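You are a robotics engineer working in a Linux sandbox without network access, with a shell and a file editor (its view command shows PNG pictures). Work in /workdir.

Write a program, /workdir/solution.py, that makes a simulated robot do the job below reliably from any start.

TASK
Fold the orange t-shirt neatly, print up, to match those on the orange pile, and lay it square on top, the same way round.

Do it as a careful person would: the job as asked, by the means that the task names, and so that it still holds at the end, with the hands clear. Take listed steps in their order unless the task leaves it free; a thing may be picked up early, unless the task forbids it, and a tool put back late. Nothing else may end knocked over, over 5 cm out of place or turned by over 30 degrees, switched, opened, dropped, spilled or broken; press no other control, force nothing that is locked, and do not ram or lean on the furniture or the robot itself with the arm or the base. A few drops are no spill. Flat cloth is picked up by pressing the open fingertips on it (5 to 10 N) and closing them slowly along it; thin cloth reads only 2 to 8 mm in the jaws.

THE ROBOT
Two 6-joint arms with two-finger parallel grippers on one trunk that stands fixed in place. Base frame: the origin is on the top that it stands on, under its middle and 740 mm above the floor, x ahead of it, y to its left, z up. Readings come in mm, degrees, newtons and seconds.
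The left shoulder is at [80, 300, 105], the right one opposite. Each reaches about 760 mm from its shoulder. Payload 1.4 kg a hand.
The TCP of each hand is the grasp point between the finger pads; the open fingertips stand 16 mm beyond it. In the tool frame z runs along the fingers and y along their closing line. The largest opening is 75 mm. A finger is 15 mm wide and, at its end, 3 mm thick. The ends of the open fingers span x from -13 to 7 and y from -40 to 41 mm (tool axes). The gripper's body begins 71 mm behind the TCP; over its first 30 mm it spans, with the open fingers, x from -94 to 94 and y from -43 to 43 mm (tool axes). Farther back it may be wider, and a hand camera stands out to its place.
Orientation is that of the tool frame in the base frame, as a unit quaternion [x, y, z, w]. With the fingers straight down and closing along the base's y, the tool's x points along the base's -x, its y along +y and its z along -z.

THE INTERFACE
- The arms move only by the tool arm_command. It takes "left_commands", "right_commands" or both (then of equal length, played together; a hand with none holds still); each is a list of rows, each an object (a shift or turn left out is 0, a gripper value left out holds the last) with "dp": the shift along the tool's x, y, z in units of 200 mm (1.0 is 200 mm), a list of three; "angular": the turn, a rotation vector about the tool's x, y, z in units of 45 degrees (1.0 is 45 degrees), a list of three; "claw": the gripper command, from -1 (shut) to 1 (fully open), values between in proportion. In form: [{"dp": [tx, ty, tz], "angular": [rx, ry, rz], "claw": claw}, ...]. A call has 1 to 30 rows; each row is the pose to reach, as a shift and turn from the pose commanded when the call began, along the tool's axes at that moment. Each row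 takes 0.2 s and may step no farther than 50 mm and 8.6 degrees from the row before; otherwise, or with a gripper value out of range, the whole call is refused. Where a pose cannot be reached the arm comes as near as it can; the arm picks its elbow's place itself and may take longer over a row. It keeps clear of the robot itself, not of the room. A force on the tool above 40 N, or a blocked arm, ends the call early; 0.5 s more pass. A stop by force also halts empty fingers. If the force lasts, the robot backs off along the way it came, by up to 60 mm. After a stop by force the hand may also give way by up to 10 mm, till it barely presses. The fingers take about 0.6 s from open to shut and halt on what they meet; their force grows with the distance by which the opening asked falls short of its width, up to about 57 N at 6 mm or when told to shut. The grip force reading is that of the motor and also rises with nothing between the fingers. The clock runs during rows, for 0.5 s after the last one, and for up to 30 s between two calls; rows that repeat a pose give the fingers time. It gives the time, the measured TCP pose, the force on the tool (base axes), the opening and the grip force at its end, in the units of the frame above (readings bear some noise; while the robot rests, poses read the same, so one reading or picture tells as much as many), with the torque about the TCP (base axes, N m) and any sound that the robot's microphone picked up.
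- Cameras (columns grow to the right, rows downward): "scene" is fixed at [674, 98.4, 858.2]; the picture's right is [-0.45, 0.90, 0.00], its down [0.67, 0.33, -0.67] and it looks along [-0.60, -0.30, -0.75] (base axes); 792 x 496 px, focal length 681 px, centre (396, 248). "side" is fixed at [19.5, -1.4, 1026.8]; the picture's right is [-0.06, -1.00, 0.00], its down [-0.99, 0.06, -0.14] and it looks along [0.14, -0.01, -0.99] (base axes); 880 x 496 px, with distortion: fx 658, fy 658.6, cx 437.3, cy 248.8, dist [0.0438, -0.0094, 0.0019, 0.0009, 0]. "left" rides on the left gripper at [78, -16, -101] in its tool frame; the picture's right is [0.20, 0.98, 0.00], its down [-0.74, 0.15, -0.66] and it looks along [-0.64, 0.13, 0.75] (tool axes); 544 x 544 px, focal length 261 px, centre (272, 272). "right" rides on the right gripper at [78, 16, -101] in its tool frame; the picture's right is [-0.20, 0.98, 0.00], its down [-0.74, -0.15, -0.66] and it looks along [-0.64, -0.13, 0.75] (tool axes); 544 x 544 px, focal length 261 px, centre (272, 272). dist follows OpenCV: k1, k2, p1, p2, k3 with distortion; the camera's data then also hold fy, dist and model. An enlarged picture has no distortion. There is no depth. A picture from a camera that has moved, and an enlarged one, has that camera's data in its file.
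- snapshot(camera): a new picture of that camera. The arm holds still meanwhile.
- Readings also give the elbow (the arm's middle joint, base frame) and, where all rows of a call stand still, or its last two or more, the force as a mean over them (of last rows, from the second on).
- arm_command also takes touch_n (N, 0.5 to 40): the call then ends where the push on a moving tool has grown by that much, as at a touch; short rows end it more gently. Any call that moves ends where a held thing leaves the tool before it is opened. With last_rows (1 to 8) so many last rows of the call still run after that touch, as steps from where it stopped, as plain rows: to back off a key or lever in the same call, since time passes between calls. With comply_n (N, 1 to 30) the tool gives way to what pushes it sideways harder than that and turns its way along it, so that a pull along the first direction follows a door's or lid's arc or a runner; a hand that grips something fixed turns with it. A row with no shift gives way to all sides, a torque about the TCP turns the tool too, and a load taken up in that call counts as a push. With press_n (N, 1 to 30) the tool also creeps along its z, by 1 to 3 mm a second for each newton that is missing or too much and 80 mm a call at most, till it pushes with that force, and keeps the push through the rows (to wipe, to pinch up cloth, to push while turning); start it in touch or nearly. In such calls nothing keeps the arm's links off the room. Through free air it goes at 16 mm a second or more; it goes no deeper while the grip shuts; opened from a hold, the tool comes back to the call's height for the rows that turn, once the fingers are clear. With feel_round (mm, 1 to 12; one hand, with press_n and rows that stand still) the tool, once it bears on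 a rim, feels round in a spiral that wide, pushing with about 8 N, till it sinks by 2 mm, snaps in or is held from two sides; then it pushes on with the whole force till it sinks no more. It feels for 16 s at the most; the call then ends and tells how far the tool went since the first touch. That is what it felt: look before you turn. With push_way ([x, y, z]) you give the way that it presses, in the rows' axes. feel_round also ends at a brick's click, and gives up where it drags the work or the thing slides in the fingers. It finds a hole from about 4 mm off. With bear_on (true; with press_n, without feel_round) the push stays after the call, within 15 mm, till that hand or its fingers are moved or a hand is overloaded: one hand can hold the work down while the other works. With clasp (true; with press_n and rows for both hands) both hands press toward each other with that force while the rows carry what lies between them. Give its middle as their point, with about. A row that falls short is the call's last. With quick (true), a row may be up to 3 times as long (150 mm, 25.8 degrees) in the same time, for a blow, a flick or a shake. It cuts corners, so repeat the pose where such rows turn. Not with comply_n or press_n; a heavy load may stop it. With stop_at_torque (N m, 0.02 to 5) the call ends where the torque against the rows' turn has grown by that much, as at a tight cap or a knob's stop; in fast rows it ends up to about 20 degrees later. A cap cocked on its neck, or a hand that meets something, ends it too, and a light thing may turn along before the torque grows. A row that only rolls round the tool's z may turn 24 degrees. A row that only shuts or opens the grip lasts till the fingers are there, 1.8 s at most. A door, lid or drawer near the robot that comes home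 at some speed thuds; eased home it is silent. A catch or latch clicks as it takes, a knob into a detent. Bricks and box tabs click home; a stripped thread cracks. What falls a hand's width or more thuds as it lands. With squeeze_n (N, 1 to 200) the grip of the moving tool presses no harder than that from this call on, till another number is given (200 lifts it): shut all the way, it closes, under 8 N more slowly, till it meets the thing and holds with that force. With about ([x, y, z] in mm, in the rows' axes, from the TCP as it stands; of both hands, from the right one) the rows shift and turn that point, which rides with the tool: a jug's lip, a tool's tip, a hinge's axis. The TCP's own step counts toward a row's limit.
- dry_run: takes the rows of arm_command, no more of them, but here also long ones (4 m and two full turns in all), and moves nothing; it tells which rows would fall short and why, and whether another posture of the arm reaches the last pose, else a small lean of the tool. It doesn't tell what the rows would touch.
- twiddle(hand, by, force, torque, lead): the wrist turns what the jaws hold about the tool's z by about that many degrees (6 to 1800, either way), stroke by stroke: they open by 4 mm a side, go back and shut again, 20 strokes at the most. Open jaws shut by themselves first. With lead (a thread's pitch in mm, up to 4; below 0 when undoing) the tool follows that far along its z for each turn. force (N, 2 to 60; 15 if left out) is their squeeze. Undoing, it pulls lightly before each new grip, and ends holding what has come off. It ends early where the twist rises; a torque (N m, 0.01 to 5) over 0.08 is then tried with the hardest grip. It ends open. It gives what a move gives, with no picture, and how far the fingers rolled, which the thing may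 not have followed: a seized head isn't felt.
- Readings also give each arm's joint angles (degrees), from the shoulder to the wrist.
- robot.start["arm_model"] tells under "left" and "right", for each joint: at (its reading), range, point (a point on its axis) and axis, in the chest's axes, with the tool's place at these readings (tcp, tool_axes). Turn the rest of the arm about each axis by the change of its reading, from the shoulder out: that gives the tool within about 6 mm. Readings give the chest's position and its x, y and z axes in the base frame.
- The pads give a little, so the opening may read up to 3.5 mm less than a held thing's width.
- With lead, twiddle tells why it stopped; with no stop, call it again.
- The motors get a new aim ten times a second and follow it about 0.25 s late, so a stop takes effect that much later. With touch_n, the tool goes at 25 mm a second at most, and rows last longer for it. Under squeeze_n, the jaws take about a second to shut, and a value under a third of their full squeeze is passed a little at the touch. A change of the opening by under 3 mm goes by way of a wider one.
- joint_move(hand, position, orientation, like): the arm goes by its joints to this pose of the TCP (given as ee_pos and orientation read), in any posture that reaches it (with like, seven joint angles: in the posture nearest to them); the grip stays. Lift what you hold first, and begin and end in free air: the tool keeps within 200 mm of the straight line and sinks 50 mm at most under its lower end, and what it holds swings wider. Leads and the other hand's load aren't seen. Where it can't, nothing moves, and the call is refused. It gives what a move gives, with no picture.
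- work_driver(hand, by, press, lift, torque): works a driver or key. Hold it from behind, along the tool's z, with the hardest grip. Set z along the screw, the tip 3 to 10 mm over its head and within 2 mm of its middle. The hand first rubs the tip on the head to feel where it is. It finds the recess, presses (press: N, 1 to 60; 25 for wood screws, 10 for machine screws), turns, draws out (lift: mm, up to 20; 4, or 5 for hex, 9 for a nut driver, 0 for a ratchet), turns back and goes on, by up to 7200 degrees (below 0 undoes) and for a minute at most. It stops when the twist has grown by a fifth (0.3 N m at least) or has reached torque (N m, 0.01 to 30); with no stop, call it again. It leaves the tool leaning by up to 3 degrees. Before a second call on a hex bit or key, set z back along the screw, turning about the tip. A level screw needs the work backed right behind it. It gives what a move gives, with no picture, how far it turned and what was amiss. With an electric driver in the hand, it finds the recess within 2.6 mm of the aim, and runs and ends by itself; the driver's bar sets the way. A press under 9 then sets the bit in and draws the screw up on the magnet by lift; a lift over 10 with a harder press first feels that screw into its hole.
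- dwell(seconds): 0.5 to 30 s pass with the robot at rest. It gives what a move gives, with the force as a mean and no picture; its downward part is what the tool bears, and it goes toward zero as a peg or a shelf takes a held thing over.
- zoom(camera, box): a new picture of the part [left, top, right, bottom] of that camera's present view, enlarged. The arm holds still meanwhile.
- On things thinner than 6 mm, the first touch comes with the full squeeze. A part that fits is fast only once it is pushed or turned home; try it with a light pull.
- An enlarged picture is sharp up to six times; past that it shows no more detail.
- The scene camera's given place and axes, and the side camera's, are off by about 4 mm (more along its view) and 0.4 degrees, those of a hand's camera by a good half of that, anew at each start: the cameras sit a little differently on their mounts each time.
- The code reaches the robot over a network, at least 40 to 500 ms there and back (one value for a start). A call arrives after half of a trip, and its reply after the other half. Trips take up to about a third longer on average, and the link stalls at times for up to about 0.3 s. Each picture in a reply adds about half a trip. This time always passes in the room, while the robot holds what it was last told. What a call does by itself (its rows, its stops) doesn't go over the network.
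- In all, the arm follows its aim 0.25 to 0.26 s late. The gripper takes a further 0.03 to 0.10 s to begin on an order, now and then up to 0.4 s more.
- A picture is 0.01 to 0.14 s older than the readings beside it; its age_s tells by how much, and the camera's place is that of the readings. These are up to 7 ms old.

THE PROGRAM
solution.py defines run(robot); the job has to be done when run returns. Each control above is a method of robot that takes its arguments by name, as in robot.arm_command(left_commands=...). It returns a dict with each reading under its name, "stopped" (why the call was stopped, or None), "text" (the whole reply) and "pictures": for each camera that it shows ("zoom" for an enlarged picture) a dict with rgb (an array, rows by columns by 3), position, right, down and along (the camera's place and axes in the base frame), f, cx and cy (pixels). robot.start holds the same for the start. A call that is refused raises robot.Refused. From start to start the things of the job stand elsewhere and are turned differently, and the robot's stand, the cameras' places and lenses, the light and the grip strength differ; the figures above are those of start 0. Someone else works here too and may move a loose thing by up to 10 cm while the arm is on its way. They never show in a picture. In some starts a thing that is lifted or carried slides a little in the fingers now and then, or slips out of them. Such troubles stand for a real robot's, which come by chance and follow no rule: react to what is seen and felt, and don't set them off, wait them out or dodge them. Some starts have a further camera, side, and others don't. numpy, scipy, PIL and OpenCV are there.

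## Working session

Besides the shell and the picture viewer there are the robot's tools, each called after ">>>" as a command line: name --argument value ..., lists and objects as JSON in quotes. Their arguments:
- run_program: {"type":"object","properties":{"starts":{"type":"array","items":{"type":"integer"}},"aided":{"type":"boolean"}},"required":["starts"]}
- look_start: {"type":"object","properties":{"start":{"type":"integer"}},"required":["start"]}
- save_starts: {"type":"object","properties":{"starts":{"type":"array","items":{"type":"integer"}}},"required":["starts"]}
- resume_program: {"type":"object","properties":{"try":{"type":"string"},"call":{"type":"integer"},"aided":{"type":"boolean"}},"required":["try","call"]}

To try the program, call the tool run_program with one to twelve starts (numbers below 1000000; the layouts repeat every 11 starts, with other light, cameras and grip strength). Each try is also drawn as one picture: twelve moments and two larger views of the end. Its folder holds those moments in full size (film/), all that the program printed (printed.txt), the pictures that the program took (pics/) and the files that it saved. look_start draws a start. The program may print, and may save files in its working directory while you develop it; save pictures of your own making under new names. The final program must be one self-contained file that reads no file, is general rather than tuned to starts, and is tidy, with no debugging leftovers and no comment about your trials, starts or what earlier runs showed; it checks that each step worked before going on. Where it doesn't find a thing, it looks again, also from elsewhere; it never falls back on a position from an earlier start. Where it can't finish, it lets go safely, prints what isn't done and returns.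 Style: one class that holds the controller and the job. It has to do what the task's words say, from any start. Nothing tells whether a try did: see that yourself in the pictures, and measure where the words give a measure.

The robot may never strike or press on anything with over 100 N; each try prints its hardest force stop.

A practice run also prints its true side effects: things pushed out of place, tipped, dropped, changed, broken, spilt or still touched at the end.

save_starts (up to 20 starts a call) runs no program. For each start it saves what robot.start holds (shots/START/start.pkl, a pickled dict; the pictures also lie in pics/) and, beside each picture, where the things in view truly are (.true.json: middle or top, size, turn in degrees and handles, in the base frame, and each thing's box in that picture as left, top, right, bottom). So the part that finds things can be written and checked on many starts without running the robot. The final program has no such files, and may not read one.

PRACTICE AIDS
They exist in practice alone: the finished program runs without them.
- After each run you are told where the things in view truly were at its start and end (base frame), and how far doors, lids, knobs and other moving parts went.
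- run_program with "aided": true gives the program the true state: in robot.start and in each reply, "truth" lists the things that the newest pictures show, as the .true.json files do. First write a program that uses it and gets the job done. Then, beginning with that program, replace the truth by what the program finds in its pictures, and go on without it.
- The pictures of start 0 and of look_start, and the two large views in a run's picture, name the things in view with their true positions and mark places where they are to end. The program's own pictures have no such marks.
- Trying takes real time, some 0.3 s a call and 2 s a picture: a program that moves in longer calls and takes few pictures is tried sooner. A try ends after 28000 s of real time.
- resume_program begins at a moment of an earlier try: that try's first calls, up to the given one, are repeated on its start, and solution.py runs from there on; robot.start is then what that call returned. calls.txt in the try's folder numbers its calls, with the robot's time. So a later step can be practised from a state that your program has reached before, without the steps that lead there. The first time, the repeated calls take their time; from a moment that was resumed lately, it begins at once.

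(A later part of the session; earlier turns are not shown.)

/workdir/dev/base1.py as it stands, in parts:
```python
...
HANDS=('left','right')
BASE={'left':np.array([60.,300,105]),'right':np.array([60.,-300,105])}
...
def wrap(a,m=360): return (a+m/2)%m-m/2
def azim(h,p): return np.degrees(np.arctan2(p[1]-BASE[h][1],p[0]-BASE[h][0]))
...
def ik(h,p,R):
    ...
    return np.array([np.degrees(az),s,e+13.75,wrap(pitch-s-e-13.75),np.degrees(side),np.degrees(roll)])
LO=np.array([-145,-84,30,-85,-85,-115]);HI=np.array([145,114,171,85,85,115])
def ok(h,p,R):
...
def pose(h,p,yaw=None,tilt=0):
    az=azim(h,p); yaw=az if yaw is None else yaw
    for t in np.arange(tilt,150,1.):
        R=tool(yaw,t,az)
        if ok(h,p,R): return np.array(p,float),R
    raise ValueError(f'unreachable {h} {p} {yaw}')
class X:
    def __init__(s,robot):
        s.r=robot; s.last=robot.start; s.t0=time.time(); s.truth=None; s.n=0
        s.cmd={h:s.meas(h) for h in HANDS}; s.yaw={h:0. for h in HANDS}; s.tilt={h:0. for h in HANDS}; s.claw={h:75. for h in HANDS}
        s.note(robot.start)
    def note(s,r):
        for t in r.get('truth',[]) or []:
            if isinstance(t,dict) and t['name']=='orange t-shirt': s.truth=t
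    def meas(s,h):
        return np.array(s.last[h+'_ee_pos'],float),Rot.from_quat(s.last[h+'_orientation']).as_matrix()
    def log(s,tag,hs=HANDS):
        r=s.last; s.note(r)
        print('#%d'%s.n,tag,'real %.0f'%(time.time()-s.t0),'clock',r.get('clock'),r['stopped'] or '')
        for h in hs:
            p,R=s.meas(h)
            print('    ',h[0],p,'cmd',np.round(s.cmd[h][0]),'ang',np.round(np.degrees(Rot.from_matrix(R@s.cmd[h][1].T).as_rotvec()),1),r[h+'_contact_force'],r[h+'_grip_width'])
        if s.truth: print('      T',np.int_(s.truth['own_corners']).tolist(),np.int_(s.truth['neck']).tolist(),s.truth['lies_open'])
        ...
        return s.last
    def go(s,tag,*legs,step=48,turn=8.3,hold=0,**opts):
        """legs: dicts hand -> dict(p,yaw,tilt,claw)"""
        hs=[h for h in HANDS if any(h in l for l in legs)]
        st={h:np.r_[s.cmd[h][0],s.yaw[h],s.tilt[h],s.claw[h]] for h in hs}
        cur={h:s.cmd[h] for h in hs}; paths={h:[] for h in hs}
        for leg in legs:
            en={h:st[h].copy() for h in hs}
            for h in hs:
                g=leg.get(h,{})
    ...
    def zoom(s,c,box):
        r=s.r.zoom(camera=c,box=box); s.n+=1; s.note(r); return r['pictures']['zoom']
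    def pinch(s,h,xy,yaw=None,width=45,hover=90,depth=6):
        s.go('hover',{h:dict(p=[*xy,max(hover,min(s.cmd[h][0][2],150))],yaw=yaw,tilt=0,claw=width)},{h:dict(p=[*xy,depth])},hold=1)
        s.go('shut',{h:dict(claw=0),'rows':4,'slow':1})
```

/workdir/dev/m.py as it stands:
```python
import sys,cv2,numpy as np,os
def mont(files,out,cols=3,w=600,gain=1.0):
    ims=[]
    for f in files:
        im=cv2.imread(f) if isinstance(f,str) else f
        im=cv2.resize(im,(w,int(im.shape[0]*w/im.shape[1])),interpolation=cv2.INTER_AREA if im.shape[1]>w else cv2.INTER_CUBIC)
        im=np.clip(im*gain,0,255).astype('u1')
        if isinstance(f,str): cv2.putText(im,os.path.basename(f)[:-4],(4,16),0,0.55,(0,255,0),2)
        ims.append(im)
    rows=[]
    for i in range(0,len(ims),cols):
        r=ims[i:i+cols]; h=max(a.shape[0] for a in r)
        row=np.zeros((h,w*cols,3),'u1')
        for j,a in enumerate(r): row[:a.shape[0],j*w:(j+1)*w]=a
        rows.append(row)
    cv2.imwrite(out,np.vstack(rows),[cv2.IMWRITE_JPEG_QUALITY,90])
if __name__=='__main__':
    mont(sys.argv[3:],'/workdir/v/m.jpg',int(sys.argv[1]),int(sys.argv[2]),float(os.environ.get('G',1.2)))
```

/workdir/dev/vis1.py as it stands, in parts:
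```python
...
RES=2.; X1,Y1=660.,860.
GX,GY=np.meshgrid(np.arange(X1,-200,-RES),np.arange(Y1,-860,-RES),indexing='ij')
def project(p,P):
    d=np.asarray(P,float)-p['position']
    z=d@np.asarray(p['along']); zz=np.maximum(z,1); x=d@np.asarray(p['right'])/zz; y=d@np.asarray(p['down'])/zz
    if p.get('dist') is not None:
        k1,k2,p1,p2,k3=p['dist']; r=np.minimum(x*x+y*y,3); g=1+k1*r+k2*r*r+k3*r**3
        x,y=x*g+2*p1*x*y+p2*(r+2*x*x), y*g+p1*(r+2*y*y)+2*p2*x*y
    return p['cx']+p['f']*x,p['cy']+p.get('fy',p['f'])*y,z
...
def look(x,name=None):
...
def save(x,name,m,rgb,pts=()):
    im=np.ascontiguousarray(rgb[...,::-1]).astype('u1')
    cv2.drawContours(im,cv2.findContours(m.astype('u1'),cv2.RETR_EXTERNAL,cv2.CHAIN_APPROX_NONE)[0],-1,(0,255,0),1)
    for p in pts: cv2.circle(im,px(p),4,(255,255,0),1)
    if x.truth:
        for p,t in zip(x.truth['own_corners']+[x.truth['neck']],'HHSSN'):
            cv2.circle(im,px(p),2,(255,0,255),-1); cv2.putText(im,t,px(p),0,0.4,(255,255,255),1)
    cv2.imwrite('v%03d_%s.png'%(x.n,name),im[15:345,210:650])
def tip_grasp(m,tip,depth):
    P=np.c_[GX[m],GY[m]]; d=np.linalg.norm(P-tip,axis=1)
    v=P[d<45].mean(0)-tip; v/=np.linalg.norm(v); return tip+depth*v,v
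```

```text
     l [314.  119.4  15.5] cmd [326. 115.   4.] ang [1.2 2.5 1. ] [-0.7, -1.3, 6.9] 5.1
      T [[398, -40, 3], [318, 14, 2], [311, 120, 10], [320, -316, 45]] [287, -96, 20] 0.29
PINCH left 0 r 324 yaw-az -61 w 5.1
#45 up real 695 clock 79.5 
     l [331.1 106.   79.9] cmd [326. 115.  90.] ang [-1.7 -0.7  0.4] [-1.1, -0.6, -1.2] 4.8
      T [[398, -41, 3], [318, 14, 1], [328, 105, 74], [320, -316, 45]] [287, -97, 20] 0.28
#46 stretch real 717 clock 82.5 
     l [374.  235.8 442.8] cmd [380. 240. 450.] ang [ 1.7  1.7 -2.4] [-2.1, -1.7, -5.1] 4.8
     r [ 371.3 -232.7  444.5] cmd [ 380. -240.  450.] ang [1.6 1.9 1.6] [-2.8, -1.2, -5.2] 3.7
      T [[401, -150, 143], [373, 160, 163], [369, 234, 445], [393, -224, 432]] [385, 27, 360] 0.12
W 480 468.5
#47 stretch real 726 clock 84.0 
     l [379.  253.4 442.3] cmd [380. 270. 450.] ang [-1.5  2.2 -4.2] [1.9, -5.3, 5.4] 4.8
     r [ 382.  -249.9  442.6] cmd [ 380. -270.  450.] ang [2.3 1.7 3.8] [-0.8, 5.8, -3.3] 4.1
      T [[431, -145, 152], [408, 160, 168], [374, 251, 445], [404, -240, 430]] [391, 25, 377] 0.15
W 540 503.3
#48 lay2 real 749 clock 88.0 
     l [216.2 248.   51.8] cmd [220. 252.  50.] ang [-0.8  2.2 -1.1] [3.0, -1.8, -0.2] 4.8
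     r [ 212.1 -247.3   51.1] cmd [ 220. -252.   50.] ang [1.2 2.5 0.5] [3.1, 1.7, 0.1] 3.7
      T [[473, -157, 2], [445, 144, 5], [209, 246, 44], [225, -247, 29]] [248, 11, 2] 0.51
#49 open real 754 clock 89.6 
     l [223.9 247.1  49.9] cmd [220. 252.  50.] ang [-0.6 -0.  -0.4] [3.6, -1.1, 1.4] 44.9
     r [ 220.5 -248.5   48.2] cmd [ 220. -252.   50.] ang [0.5 0.1 0.3] [2.6, 0.6, 0.5] 44.9
      T [[474, -157, 2], [445, 144, 5], [224, 237, 14], [228, -246, 3]] [247, 4, 2] 0.53
#50 park real 755 clock 92.1 
     l [326.7 341.8 360. ] cmd [330. 345. 360.] ang [ 0.6 -0.1 -1.1] [-2.6, -1.6, -5.0] 44.9
     r [ 326.  -341.6  360.1] cmd [ 330. -345.  360.] ang [-0.5  0.1  1.2] [-2.6, 1.2, -4.4] 44.9
      T [[474, -157, 2], [445, 144, 5], [224, 237, 14], [228, -246, 3]] [247, 4, 2] 0.53

start 11: the program ran to its end; ended at 99 s after 78 calls; force stops 2, the hardest at 44 N; side effects: club tee is still touched; picture: runs/006_start11/film.png
truly, at the start (base frame, mm): orange t-shirt middle [146.0, 12.0, 30.0], its own corners (two of the hem, then the upper outer ends) [[224.0, -6.0, 2.0], [156.0, 41.0, 4.0], [154.0, 98.0, 1.0], [205.0, -75.0, 1.0]], the middle of its top edge [46.0, 32.0, 9.0], 18% lying open; folded orange t-shirt middle [205.0, 520.0, 31.0], turned 90.0 degrees; folded orange t-shirt middle [196.0, 516.0, 10.0], turned 88.0 degrees
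truly, at the end (base frame, mm): orange t-shirt middle [362.0, 15.0, 14.0], its own corners (two of the hem, then the upper outer ends) [[268.0, -50.0, 2.0], [322.0, 79.0, 9.0], [343.0, 92.0, 1.0], [468.0, -124.0, -65.0]], the middle of its top edge [333.0, -84.0, 2.0], 27% lying open; folded orange t-shirt middle [196.0, 516.0, 10.0], turned 88.0 degrees; folded orange t-shirt middle [205.0, 520.0, 31.0], turned 90.0 degrees
30.6 -109.9] [-0.2, -5.6, -0.3] 45.0
      T [[231, -13, 2], [321, 78, 9], [343, 92, 1], [417, -76, 28]] [275, -49, 10] 0.21
#66 down real 704 clock 86.4 
     l [265.7 119.1  65.7] cmd [316. 159.  14.] ang [  46.7   29.8 -110.2] [-0.9, -2.3, 1.0] 45.0
      T [[231, -13, 2], [321, 78, 9], [343, 92, 1], [417, -76, 28]] [275, -49, 10] 0.21
#67 press real 712 clock 87.7 
     l [267.1 123.   60.3] cmd [316. 159.  14.] ang [  46.8   29.8 -110. ] [-0.1, -3.1, 1.3] 45.0
      T [[231, -13, 1], [322, 79, 9], [343, 92, 1], [417, -76, 28]] [275, -49, 11] 0.22

#69 shut real 721 clock 89.3 
     l [266.6 124.2  58.1] cmd [316. 159.  14.] ang [  47.    29.7 -110.1] [-0.7, -3.2, 1.6] 23.0
      T [[231, -13, 1], [322, 79, 9], [343, 92, 1], [417, -76, 28]] [275, -49, 11] 0.22

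PINCH left 1 r 292 yaw-az -44 w 23.0
#71 up real 731 clock 91.0 
     l [262.  103.8  78.6] cmd [316. 159.  90.] ang [  47.7   27.7 -110.4] [-0.4, 5.2, 0.0] 0.0
      T [[231, -13, 1], [322, 79, 9], [343, 92, 1], [417, -76, 28]] [275, -49, 10] 0.22
#72 park real 738 clock 92.4 
     l [262.1 103.1  79. ] cmd [330. 345. 360.] ang [-67.3 -49.8 115.8] [-2.0, 6.5, 0.5] 44.8
      T [[231, -13, 1], [322, 79, 9], [343, 92, 1], [417, -76, 28]] [275, -49, 10] 0.22
#73 stretch real 743 clock 93.3 
     l [262.1 103.1  79.1] cmd [380. 240. 450.] ang [-105.2  -35.7  117.3] [-0.5, 2.3, -0.7] 44.8
     r [403.1 -86.2  91.1] cmd [ 380. -240.  450.] ang [ 18.7  68.7 -53.2] [-3.5, -1.7, -1.7] 2.8
      T [[231, -13, 2], [322, 79, 9], [343, 92, 1], [417, -76, 30]] [275, -49, 11] 0.22
W 480 189.3
#74 lay2 real 755 clock 95.5 
     l [268.  287.9  59.6] cmd [220.  95.  50.] ang [  32.8   74.7 -143.3] [0.6, -4.5, -1.1] 44.8
     r [489.4 -21.3 -52.4] cmd [220. -95.  50.] ang [  9.8   0.9 -66.3] [-6.5, -4.9, 0.7] 2.8
      T [[265, -46, 2], [322, 79, 9], [342, 92, 1], [466, -25, -89]] [347, -77, 16] 0.24
#75 open real 762 clock 97.0 
     l [271.1 286.1  59.5] cmd [220.  95.  50.] ang [  34.1   74.4 -143.8] [0.3, -4.6, -0.6] 44.8
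     r [497.7 -15.8 -51.8] cmd [220. -95.  50.] ang [ 12.5   0.6 -66.4] [1.1, 1.1, -0.2] 45.0
      T [[269, -49, 2], [322, 79, 9], [342, 92, 1], [442, -31, -152]] [355, -79, 18] 0.24
#76 park real 769 clock 98.6 
     l [254.4 150.2  45.2] cmd [330. 345. 360.] ang [-71.1 -78.4 116.3] [1.0, 6.2, 4.1] 44.5
     r [ 406.9 -112.6   49.6] cmd [ 330. -345.  360.] ang [ 35.4  34.9 -41.5] [5.4, 2.7, 0.6] 45.0
      T [[268, -50, 2], [322, 79, 9], [343, 92, 1], [469, -124, -65]] [333, -84, 2] 0.27
```

```bash
cd /workdir/runs; for d in 006_*; do echo $d $(grep -E '^#' $d/printed.txt | tail -1); grep -E 'PINCH|LEN|^W ' $d/printed.txt | tr '\n' ';'; echo; done
```

```text
006_start0 #50 park real 786 clock 95.0
PINCH left 0 r 342 yaw-az 84 w 6.4;LEN 326.28484488250444;PINCH right 0 r 374 yaw-az 14 w 2.8;LEN 419.4906673574515;PINCH left 0 r 341 yaw-az -52 w 6.2;LEN 380.34464634065773;PINCH right 0 r 426 yaw-az 69 w 4.0;W 480 460.0;W 540 487.1;
006_start1 #55 park real 764 clock 108.6
PINCH right 1 r 270 yaw-az -23 w 6.2;LEN 369.3982674566842;PINCH left 1 r 319 yaw-az -13 w 2.5;LEN 450.45915464112835;PINCH right 1 r 298 yaw-az 60 w 3.5;LEN 463.6803748273157;PINCH left 1 r 373 yaw-az 81 w 3.5;W 480 482.5;W 540 528.3;W 580 553.3;
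006_start10 #50 park real 755 clock 92.1
PINCH right 0 r 267 yaw-az 18 w 3.7;LEN 274.0842388755691;PINCH left 0 r 484 yaw-az -54 w 4.1;LEN 444.48312678885793;PINCH right 0 r 253 yaw-az 34 w 4.4;LEN 451.7169135642366;PINCH left 0 r 324 yaw-az -61 w 5.1;W 480 468.5;W 540 503.3;
006_start11 #76 park real 769 clock 98.6
PINCH right 1 r 272 yaw-az 82 w 5.0;LEN 370.27023914973233;PINCH left 1 r 445 yaw-az -60 w 5.0;LEN 193.73076678731235;PINCH right 1 r 446 yaw-az -75 w 2.8;LEN 258.4820690105989;PINCH left 1 r 387 yaw-az -46 w 0.0;LEN 270.610605852764;PINCH left 1 r 308 yaw-az -44 w 0.0;LEN 270.95064126146667;PINCH left 1 r 292 yaw-az -44 w 23.0;W 480 189.3;
006_start2 #50 park real 668 clock 90.3
PINCH right 0 r 213 yaw-az -40 w 3.8;LEN 384.3297152185867;PINCH left 0 r 312 yaw-az -20 w 8.7;LEN 382.36309968405686;PINCH right 0 r 380 yaw-az 53 w 4.2;LEN 438.792547794513;PINCH left 0 r 284 yaw-az -23 w 3.0;W 480 476.6;W 540 517.6;
006_start3 #53 park real 751 clock 103.7
PINCH right 1 r 213 yaw-az 55 w 2.6;LEN 327.2531894420587;PINCH left 1 r 424 yaw-az -65 w 4.2;LEN 452.3992152955175;PINCH right 1 r 338 yaw-az 60 w 2.9;LEN 160.23008456591415;PINCH left 1 r 274 yaw-az -0 w 2.9;W 480 141.7;
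006_start4 #50 park real 850 clock 113.9
PINCH left 0 r 189 yaw-az -49 w 4.0;LEN 398.74889341539244;PINCH right 0 r 411 yaw-az 85 w 3.1;LEN 464.4443561935057;PINCH left 0 r 247 yaw-az -16 w 3.4;LEN 438.87241881895477;PINCH right 0 r 288 yaw-az 23 w 4.0;W 480 469.6;W 540 504.2;
006_start5 #16 hover real 198 clock 22.6 stopped in row 15 (right hand): the force on the tool passed its limit at 44 N (the readings are from after the stop); the commanded pose is now the measured one
PINCH left 1 r 351 yaw-az -59 w 4.2;LEN 402.4474127137607;
006_start6 #50 park real 666 clock 92.3
PINCH right 0 r 342 yaw-az -17 w 6.7;LEN 409.538398688084;PINCH left 0 r 291 yaw-az -11 w 3.1;LEN 446.6365860517922;PINCH right 0 r 284 yaw-az 35 w 3.8;LEN 437.7889103209445;PINCH left 0 r 303 yaw-az -1 w 3.8;W 480 467.29999999999995;W 540 496.70000000000005;
006_start7 #27 hover real 236 clock 31.2
PINCH right 1 r 316 yaw-az -25 w 4.3;LEN 199.9573204461392;PINCH left 1 r 610 yaw-az 10 w 0.0;LEN 195.59575660018803;
006_start8 #49 park real 691 clock 94.5
PINCH right 0 r 231 yaw-az -67 w 4.2;LEN 436.03468898701163;PINCH left 0 r 276 yaw-az -12 w 4.9;LEN 435.6610264873368;PINCH right 0 r 263 yaw-az 21 w 2.7;LEN 444.1131049631388;PINCH left 0 r 289 yaw-az -30 w 4.6;W 480 458.79999999999995;
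006_start9 #88 hover real 376 clock 95.1 stopped in row 5 (left hand): the force on the tool passed its limit at 40 N (the readings are from after the stop); the commanded pose is now the measured one
PINCH right 1 r 311 yaw-az 12 w 4.2;LEN 212.49047037455585;PINCH left 1 r 762 yaw-az 57 w 0.0;LEN 206.09376506823293;PINCH left 1 r 737 yaw-az 76 w 0.0;LEN 337.7611286101466;PINCH left 1 r 678 yaw-az 77 w 22.4;LEN 542.6999170812541;PINCH right 1 r 709 yaw-az -29 w 0.0;LEN 533.8275564262302;PINCH right 1 r 642 yaw-az -50 w 0.0;LEN 533.6056315295033;PINCH right 1 r 632 yaw-az -50 w 0.0;LEN 805.070543492929;
```

```bash
cd /workdir/runs; python3 /workdir/dev/m.py 5 380 $(for s in 0 1 2 4 6 8 10; do ls 006_start$s/v*.png; done); grep -v '^      T' 006_start9/printed.txt | sed -n 1,34p | cut -c1-160; sed -n 10,16p 006_start9/calls.txt
```

```text
#1 park real 1 clock 2.1 
     l [332.1 343.4 355.7] cmd [330. 345. 360.] ang [-0.6  0.9 -0.3] [-1.3, -1.3, -3.2] 44.8
     r [ 334.4 -339.9  355.3] cmd [ 330. -345.  360.] ang [1.  0.7 0.4] [-0.5, 1.0, -2.6] 44.8
#4 hover real 4 clock 5.8 
     r [236.9 -55.5 111.4] cmd [239. -50. 100.] ang [-0.3  0.4 -0.8] [0.6, -0.5, 0.5] 44.8
#6 down real 8 clock 7.0 
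     r [236.1 -55.6  23.1] cmd [240. -47.  14.] ang [-1.7  1.3 -0.7] [0.0, 0.3, 4.1] 44.8
#7 press real 19 clock 8.4 
     r [241.6 -47.8  19.4] cmd [240. -47.  14.] ang [ 0.3 -0.1 -0.5] [1.1, 1.1, 7.6] 44.8

#9 shut real 74 clock 15.4 
     r [241.2 -46.4  18. ] cmd [240. -47.  14.] ang [ 0.6 -0.1 -0.4] [2.1, 1.1, 10.2] 4.2

PINCH right 1 r 311 yaw-az 12 w 4.2
#11 up real 86 clock 16.6 
     r [243.1 -43.7  69.7] cmd [240. -47.  90.] ang [ 0.8 -0.4 -0.3] [1.1, -0.5, -1.9] 3.8
#12 lay real 121 clock 20.4 
     l [331.7 344.6 358.3] cmd [330. 345. 360.] ang [-0.3  0.4 -0.2] [0.0, -1.4, -4.2] 44.8
     r [285.4  14.6 571.6] cmd [284.   7. 407.] ang [ 23.1 -30.8   4.1] [0.7, -1.5, 0.3] 3.4
#13 lay real 137 clock 22.6 
     l [331.7 344.6 358.5] cmd [330. 345. 360.] ang [-0.3  0.4 -0.2] [-0.2, -0.8, -3.2] 44.8
     r [444.2 -74.4 364.5] cmd [ 310. -320.   60.] ang [ 22.  -47.1  20.6] [1.9, 0.8, 1.4] 3.4
LEN 212.49047037455585
#16 hover real 170 clock 26.1 stopped in row 13 (left hand): the force on the tool passed its limit at 57 N (the readings are from after the stop); the commande
     l [534.9  54.9 192.2] cmd [636. -38.  75.] ang [10.  12.8  4. ] [3.1, -3.5, 4.3] 46.0
#18 down real 181 clock 27.6 stopped in row 4 (left hand): the force on the tool passed its limit at 40 N (the readings are from after the stop); the commanded 
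     l [538.7  44.5 155.4] cmd [ 707. -103.   14.] ang [26.4 36.8  2. ] [-8.8, 3.7, -4.3] 47.5
#19 press real 191 clock 29.1 
     l [536.9  45.4 148. ] cmd [ 707. -103.   14.] ang [27.1 38.3  1.7] [-9.5, 3.3, -4.2] 44.5

#21 shut real 206 clock 30.9 
     l [538.4  44.6 144.4] cmd [ 707. -103.   14.] ang [27.2 38.3  1.7] [-6.6, 3.7, -2.6] 0.0

PINCH left 1 r 762 yaw-az 57 w 0.0
10 15.5 s snapshot
11 16.6 s arm_command
12 20.4 s arm_command
13 22.6 s arm_command
14 22.7 s snapshot
15 22.9 s snapshot
16 26.1 s arm_command
```

View /workdir/v/m.jpg

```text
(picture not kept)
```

```bash
cd /workdir/runs; ls 006_start2/pics | grep png | tr '\n' ' '; python3 /workdir/dev/m.py 3 620 $(ls 006_start2/pics/*left.png | tail -3) $(ls 006_start2/pics/*right.png | tail -3) $(ls 006_start8/pics/*right.png | tail -3 | head -1) $(ls 006_start4/pics/*right.png | tail -3| head -1) $(ls 006_start6/pics/*left.png | tail -3| head -1)
```

```text
000_left.png 000_right.png 000_scene.png 000_side.png 002_side.png 003_scene.png 005_right.png 007_right.png 010_right.png 015_side.png 016_scene.png 018_left.png 021_left.png 023_left.png 029_side.png 030_scene.png 032_right.png 035_right.png 038_right.png 044_side.png 045_scene.png 047_left.png 049_left.png 052_left.png 060_side.png 061_scene.png 
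```

View /workdir/v/m.jpg

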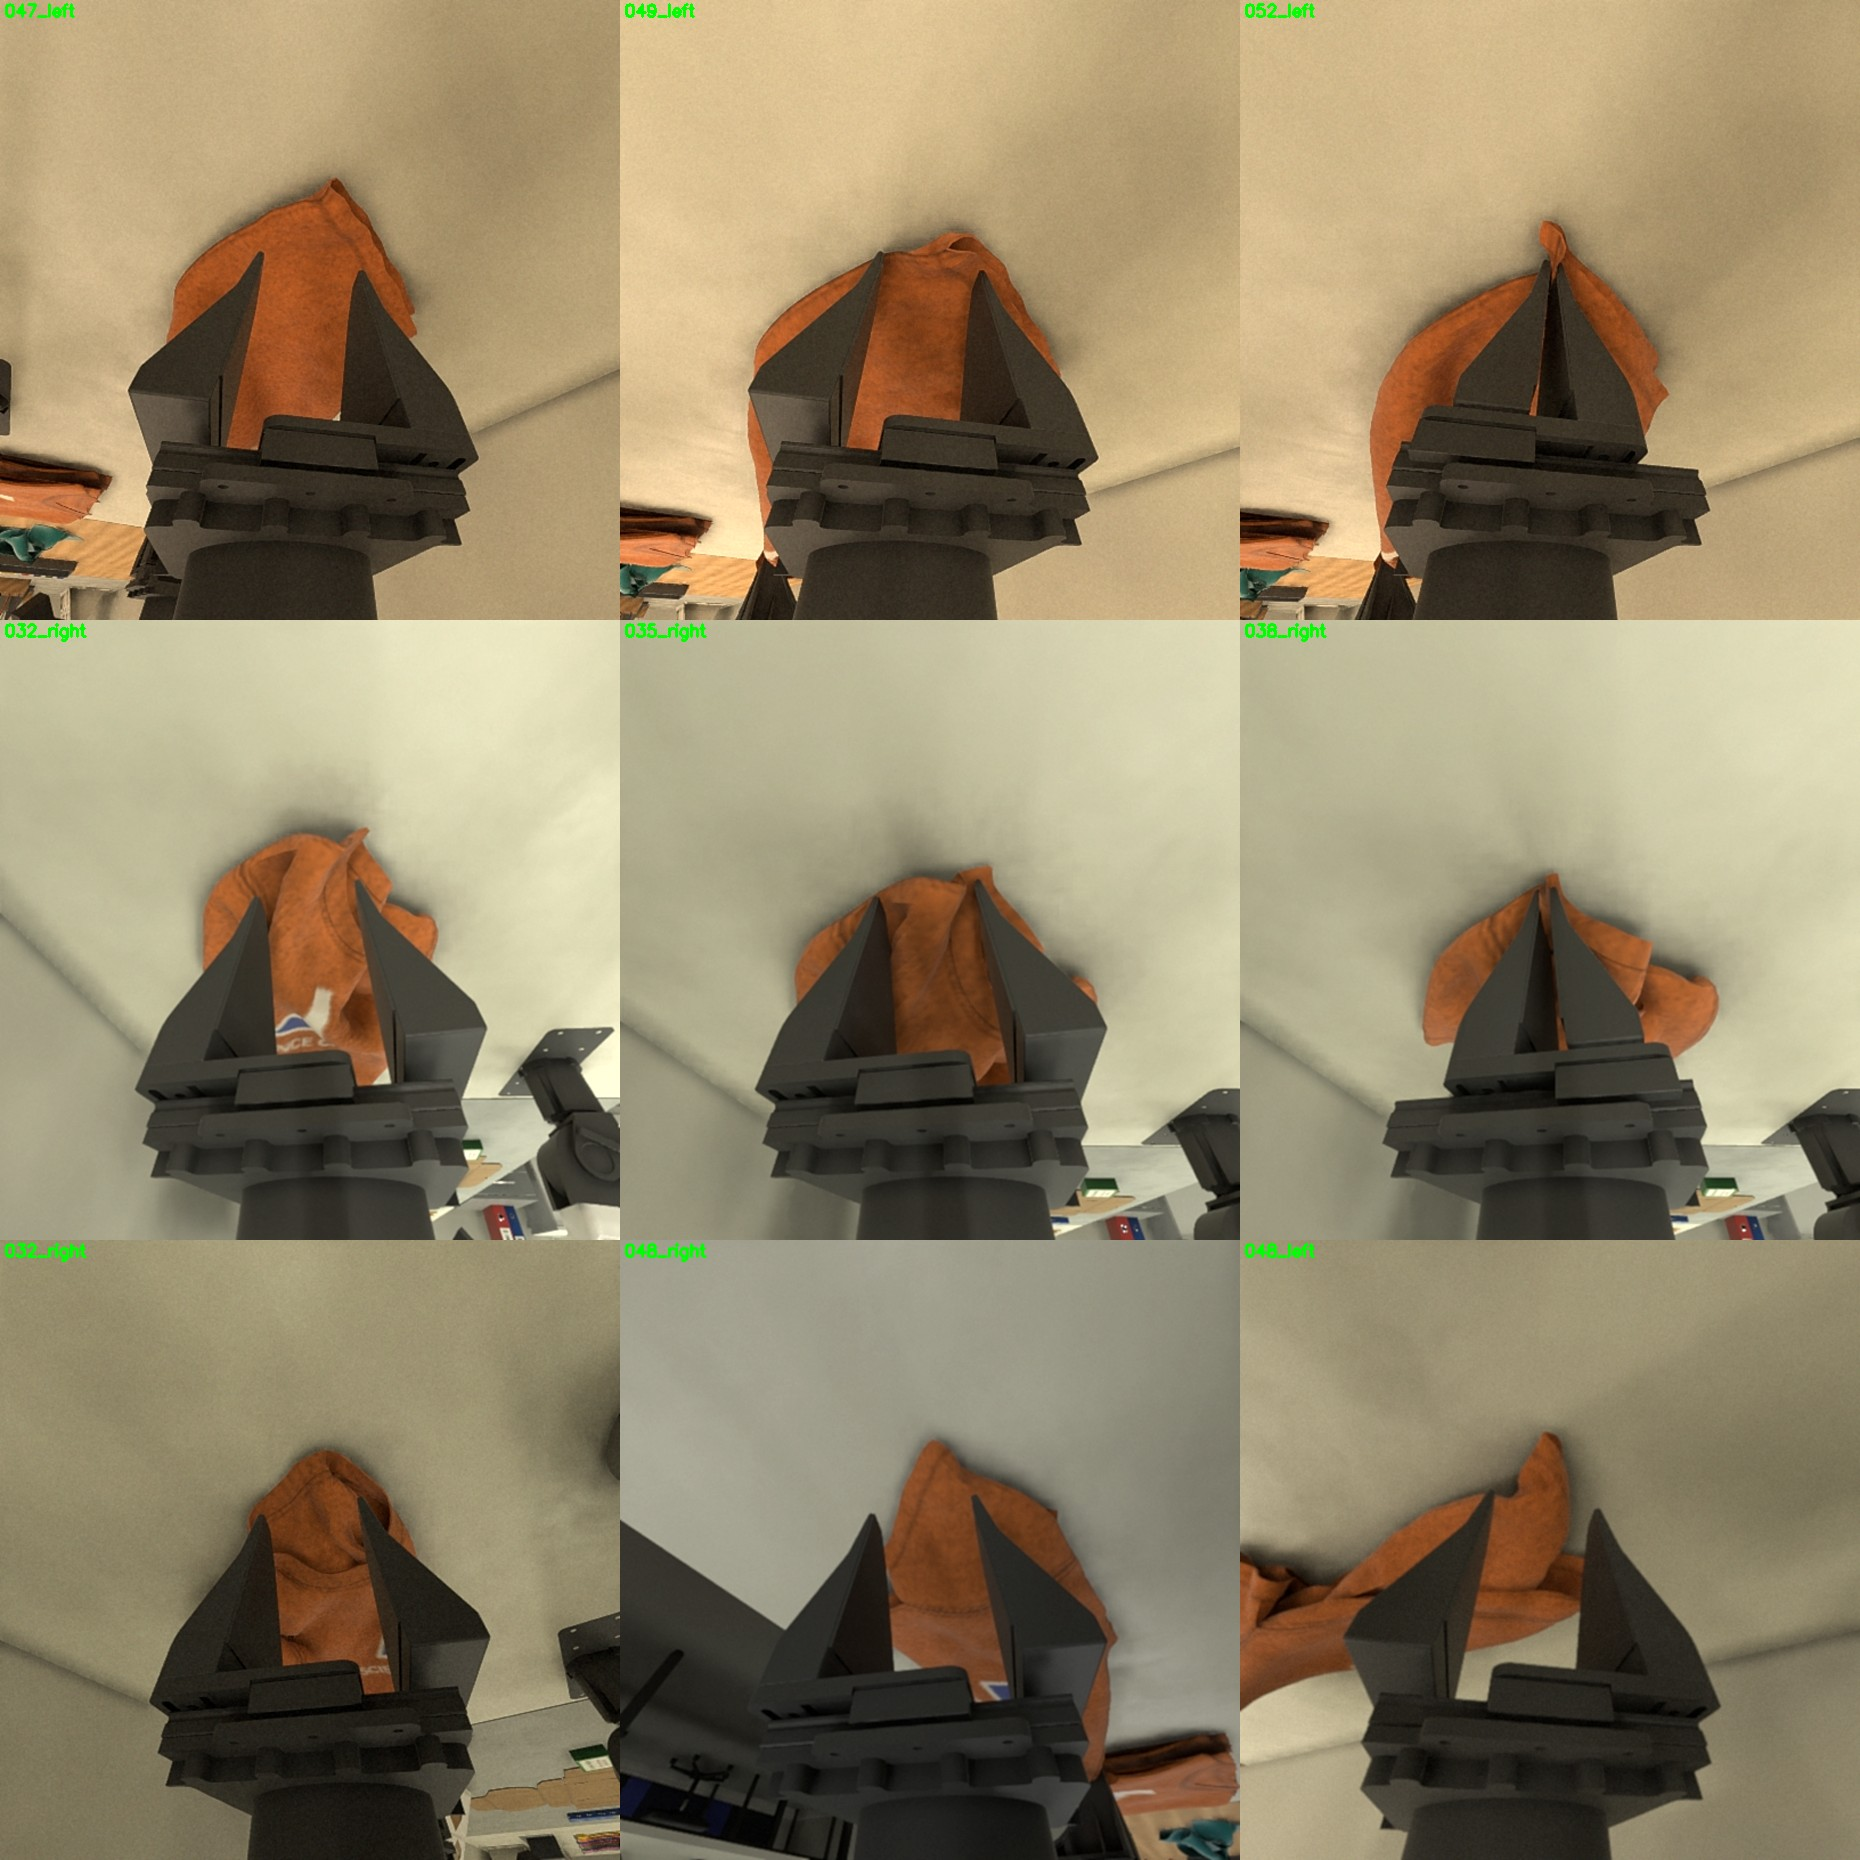

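```bash
cd /workdir; python3 - <<'E'
s=open('dev/base1.py').read()
a=s.index("    def log(s"); b=s.index("    def go(s")
s=s[:a]+'''    def say(s,*a):
        print(*a,file=s.f,flush=True)
    def log(s,tag,hs=HANDS):
        r=s.last; s.note(r)
        s.say('#%d'%s.n,tag,'real %.0f'%(time.time()-s.t0),'clock',r.get('clock'),r['stopped'] or '',[l for l in r['text'].split('\\n') if not l.startswith(('left_','right_','chest','clock')) and 'joints allow' not in l])
        for h in hs:
            p,R=s.meas(h)
            s.say('    ',h[0],p,'cmd',np.round(s.cmd[h][0]),'ang',np.round(np.degrees(Rot.from_matrix(R@s.cmd[h][1].T).as_rotvec()),1),r[h+'_contact_force'],r[h+'_grip_width'])
        if s.truth: s.say('      T',np.int_(s.truth['own_corners']).tolist(),np.int_(s.truth['neck']).tolist(),s.truth['lies_open'])
    def play(s,tag,paths,**opts):
        n=max(len(v) for v in paths.values())
        for k in range(0,n,30):
            a={}
            for h,path in paths.items():
                p0,R0=s.cmd[h]; rows=[]
                for i in range(k,min(n,k+30)):
                    p,R,c=path[min(i,len(path)-1)]
                    rows.append(dict(dp=(R0.T@(p-p0)/200).tolist(),angular=(np.degrees(Rot.from_matrix(R0.T@R).as_rotvec())/45).tolist(),claw=c/37.5-1))
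                a[h+'_commands']=rows; s.cmd[h]=(p,R); s.claw[h]=c
            s.last=s.r.arm_command(**a,**opts); s.n+=1; s.log(tag+' %d rows'%len(rows),list(paths))
            if s.last['stopped'] or any(np.linalg.norm(s.meas(h)[0]-s.cmd[h][0])>70 for h in paths):
                print('SHORT',tag,s.n,s.last['stopped']); raise Short()
        return s.last
'''+s[b:]
s=s.replace("class X:","class Short(Exception): pass\nclass X:").replace("s.note(robot.start)\n","s.note(robot.start); s.f=open('log.txt','w')\n")
s=s[:s.index("    def pinch(s")]
open('dev/base2.py','w').write(s)
E
cat > dev/e3.py <<'E'
SG={'left':1,'right':-1}; OTHER={'left':'right','right':'left'}
def park(h): return dict(p=[330,SG[h]*345,360],yaw=None,tilt=0,claw=45)
def pinch(x,tg,width=45,hover=70,force=8):
    """tg: hand -> (xy, closing angle)"""
    yaw={h:azim(h,xy)+wrap(c+90-azim(h,xy),180) for h,(xy,c) in tg.items()}
    x.go('hover',{h:dict(p=[*tg[h][0],hover+50],yaw=yaw[h],tilt=0,claw=width) for h in tg},{h:dict(p=[*tg[h][0],hover]) for h in tg})
    xy={h:tg[h][0]-0.7*(x.meas(h)[0]-x.cmd[h][0])[:2] for h in tg}
    z={h:20-force*(np.sum((xy[h]-BASE[h][:2])**2)+230**2)/80e3 for h in tg}
    L=lambda f,**k:dict({h:f(h) for h in tg},**k)
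    x.go('pinch',L(lambda h:dict(p=[*xy[h],25])),L(lambda h:dict(p=[*xy[h],z[h]+2]),step=15),L(lambda h:dict(p=[*xy[h],z[h]+1.6])),
         L(lambda h:dict(p=[*xy[h],z[h]+.6],claw=0),rows=5,slow=1),L(lambda h:dict(p=[*xy[h],z[h]]),rows=3),L(lambda h:dict(p=[*xy[h],80]),step=30))
    w={h:x.last[h+'_grip_width'] for h in tg}; x.say('PINCH',w)
    return all(v>0.8 for v in w.values())
def record(x,m,known,rgb,name,pts=(),extra=None):
    save(x,name,m,rgb,pts)
    pic=x.r.start['pictures']['side']; P=np.c_[GX[m],GY[m],0*GX[m]]; u,v,_=project(pic,P)
    u0,u1,v0,v1=max(u.min()-8,0),min(u.max()+8,879),max(v.min()-8,0),min(v.max()+8,495)
    tw=0.5*pic['f']*0.88/0.658*0.75*0.658*1.6/1.0; tw=pic['f']*0.55; th=tw*496/880
    nu,nv=int(np.ceil((u1-u0)/tw)),int(np.ceil((v1-v0)/th)); tiles=[]
    for i in range(nu):
        for j in range(nv):
            tiles.append(x.zoom('side',[int(u0+(u1-u0)*i/nu),int(v0+(v1-v0)*j/nv),int(u0+(u1-u0)*(i+1)/nu)+1,int(v0+(v1-v0)*(j+1)/nv)+1]))
    pickle.dump(dict(m=m,known=known,rgb=rgb,tiles=tiles,truth=x.truth,extra=extra),open('s%03d.pkl'%x.n,'wb'))
def spread(x,w,shake):
    B=lambda X,w,z,**k:{h:dict(p=[X,SG[h]*w/2,z],**k) for h in HANDS}
    l,r=x.cmd['left'][0],x.cmd['right'][0]; w0=np.linalg.norm(l-r)
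    x.go('raise',{h:dict(p=[*(0.7*x.cmd[h][0][:2]+0.3*np.array([380,SG[h]*w0/2])),260]) for h in HANDS},{h:dict(p=[430,SG[h]*w/2,550],yaw=None) for h in HANDS})
    while True:
        got=x.meas('left')[0][1]-x.meas('right')[0][1]; x.say('W',w,got)
        if w-got>22 or w>640: break
        w+=45; x.go('stretch',B(430,w,550))
    w=got+12
    if shake==1:
        x.go('shake',*[B(430,w,z) for z in (440,560,440,560,440,550)],step=140,turn=25,quick=True)
    if shake==2:
        x.go('shake',*[B(X,w,530) for X in (340,460,340,460,340,430)],step=140,turn=25,quick=True)
    x.go('lay2',B(520,w,520),B(520,w,440),dict(B(170,w,45),step=45))
    x.go('open',{h:dict(claw=45,p=x.cmd[h][0]+[0,0,1]) for h in HANDS}|{'rows':3},{h:dict(p=x.cmd[h][0]+[0,0,90]) for h in HANDS},{h:park(h) for h in HANDS})
    return got
def job(x):
    S=int(os.getcwd().split('start')[-1]); rng=np.random.default_rng(S+100)
    x.go('park',{h:park(h) for h in HANDS}); ang=lambda v:np.degrees(np.arctan2(v[1],v[0]))+90
    for k in range(3):
        m,known,rgb=look(x); P=np.c_[GX[m],GY[m]]
        a=rng.uniform(-np.pi/2,np.pi/2); tip=P[np.argmax(P@[np.cos(a),np.sin(a)])]
        g,v=tip_grasp(m,tip,18); h='left' if g[1]>0 else 'right'
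        if pinch(x,{h:(g,ang(v))},hover=100): break
        x.go('park',{h:park(h)})
    o=OTHER[h]; s=SG[h]
    x.go('lift',{h:dict(p=[290,s*50,350],yaw=None)},{h:dict(p=[290,-s*30,600],yaw=None)})
    if S%3: x.go('shake',*[{h:dict(p=[290,-s*30,z])} for z in (490,610,490,610,490,600)],step=140,turn=25,quick=True)
    x.go('lay',{h:dict(p=[270,-s*170,540],yaw=None)},{h:dict(p=[310,s*290,60],yaw=None)})
    for k in range(3):
        m,known,rgb=look(x); P=np.c_[GX[m],GY[m]]; d=np.linalg.norm(P-x.meas(h)[0][:2],axis=1); tip=P[np.argmax(d)]
        g,v=tip_grasp(m,tip,18); record(x,m,known,rgb,'tail',[g])
        if pinch(x,{o:(g,ang(v))}): break
        x.go('park',{o:park(o)})
    got=spread(x,max(d.max(),330),S%3); done=[]
    for it in range(4):
        m,known,rgb=look(x); C=np.array(x.truth['own_corners']+[x.truth['neck']])[:,:2]
        cs=max(cv2.findContours(m.astype('u1'),cv2.RETR_EXTERNAL,cv2.CHAIN_APPROX_NONE)[0],key=len)[:,0]; B=np.c_[X1-RES*cs[:,1],Y1-RES*cs[:,0]]
        near=[B[np.argmin(np.linalg.norm(B-c,axis=1))] for c in C]; ex=[np.linalg.norm(n-c)<22 for n,c in zip(near,C)]
        prefs=[(0,1,310),(1,2,360),(0,3,360),(2,3,480),(0,2,520),(1,3,520),(4,0,460),(4,1,460),(4,2,260),(4,3,260)]
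        if (0,1) in done: prefs=prefs[1:3]+prefs[:1]+prefs[3:]
        pick=None
        for i,j,w in prefs:
            if not(ex[i] and ex[j]) or np.linalg.norm(C[i]-C[j])<170: continue
            a,b=(i,j) if C[i][1]>C[j][1] else (j,i)
            if not all(150<np.linalg.norm(near[k]-BASE[hh][:2])<540 and near[k][0]<545 for hh,k in zip(HANDS,(a,b))): continue
            pick=(a,b); done.append((i,j)); break
        if pick is None:
            P=np.c_[GX[m],GY[m]]; tips=[P[np.argmax(P@[0.3,1])],P[np.argmax(P@[1,-0.3])]]; w=np.linalg.norm(tips[0]-tips[1])
        else: tips=[near[k] for k in pick]
        G=[tip_grasp(m,t,18) for t in tips]
        record(x,m,known,rgb,'r%d'%it,[g for g,v in G],dict(got=got,next=pick)); x.say('ROUND',it,got,m.sum()*4,pick)
        if it==3: break
        if pinch(x,{h:(g,ang(v)) for h,(g,v) in zip(HANDS,G)}): got=spread(x,w,S%3)
        else: x.go('open',{h:dict(claw=45) for h in HANDS},{h:park(h) for h in HANDS})
def run(robot):
    x=X(robot)
    try: job(x)
    except Short: pass
E
cat dev/base2.py dev/vis1.py dev/e3.py > solution.py; python3 - <<'E'
import sys;sys.path.insert(0,'/workdir')
from solution import *
for h in HANDS[:1]:
    s=SG[h]
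    for p,y in [([290,-s*30,610],None),([270,-s*170,540],None),([430,s*330,550],None),([520,s*150,520],None),([520,s*300,520],None),([520,s*150,440],None),([170,s*150,45],-20),([170,s*280,45],0)]:
        P,R=pose(h,p,y); print(p,ik(h,P,R).round())
E
sed -i 's/LO=np.array(\[-145,-84,30,/LO=np.array([-145,-84,36,/' dev/base2.py solution.py
```

```text
[290, -30, 610] [-55.   6.  33.  36.  -0.  -0.]
[270, -170, 540] [-66.  21.  30.  30.  -0.   0.]
[430, 330, 550] [ 5.  4. 32. 56.  0. -0.]
[520, 150, 520] [-18.  18.  31.  42.  -0.   0.]
[520, 300, 520] [ 0. 14. 33. 45.  0.  0.]
[520, 150, 440] [-18.  21.  30.  56.  -0.  -0.]
[170, 150, 45] [-47.  -8. 130.  57.   0. -27.]
[170, 280, 45] [ -7. -25. 142.  62.   0.  -7.]
```

```bash
cd /workdir; sed -i 's/LO=np.array(\[-145,-84,36,/LO=np.array([-145,-84,46,/' dev/base2.py solution.py; python3 - <<'E'
import sys;sys.path.insert(0,'/workdir')
from solution import *
for h in HANDS[:1]:
    s=SG[h]
    for p,y in [([290,-s*30,610],None),([270,-s*170,540],None),([430,s*330,550],None),([520,s*150,520],None),([520,s*300,520],None),([520,s*150,440],None),([500,0,20],None),([400,-100,120],None),([400,-100,20],None)]:
        P,R=pose(h,p,y); q=ik(h,P,R); print(p,q.round(),180-q[1:4].sum())
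E
```

```text
[290, -30, 610] [-55.  -0.  48.  24.  -0.   0.] 108.0
[270, -170, 540] [-66.  14.  49.  15.  -0.   0.] 103.0
[430, 330, 550] [ 5. -4. 48. 44. -0. -0.] 92.0
[520, 150, 520] [-18.  10.  47.  29.  -0.  -0.] 94.00000000000001
[520, 300, 520] [ 0.  7. 49. 33.  0.  0.] 92.0
[520, 150, 440] [-18.  13.  48.  43.   0.  -0.] 77.00000000000003
[500, 0, 20] [-34.  55.  49.  56.  -0.   0.] 21.0
[400, -100, 120] [-50.  43.  48.  60.  -0.   0.] 29.0
[400, -100, 20] [-50.  55.  48.  58.   0.   0.] 19.0
```

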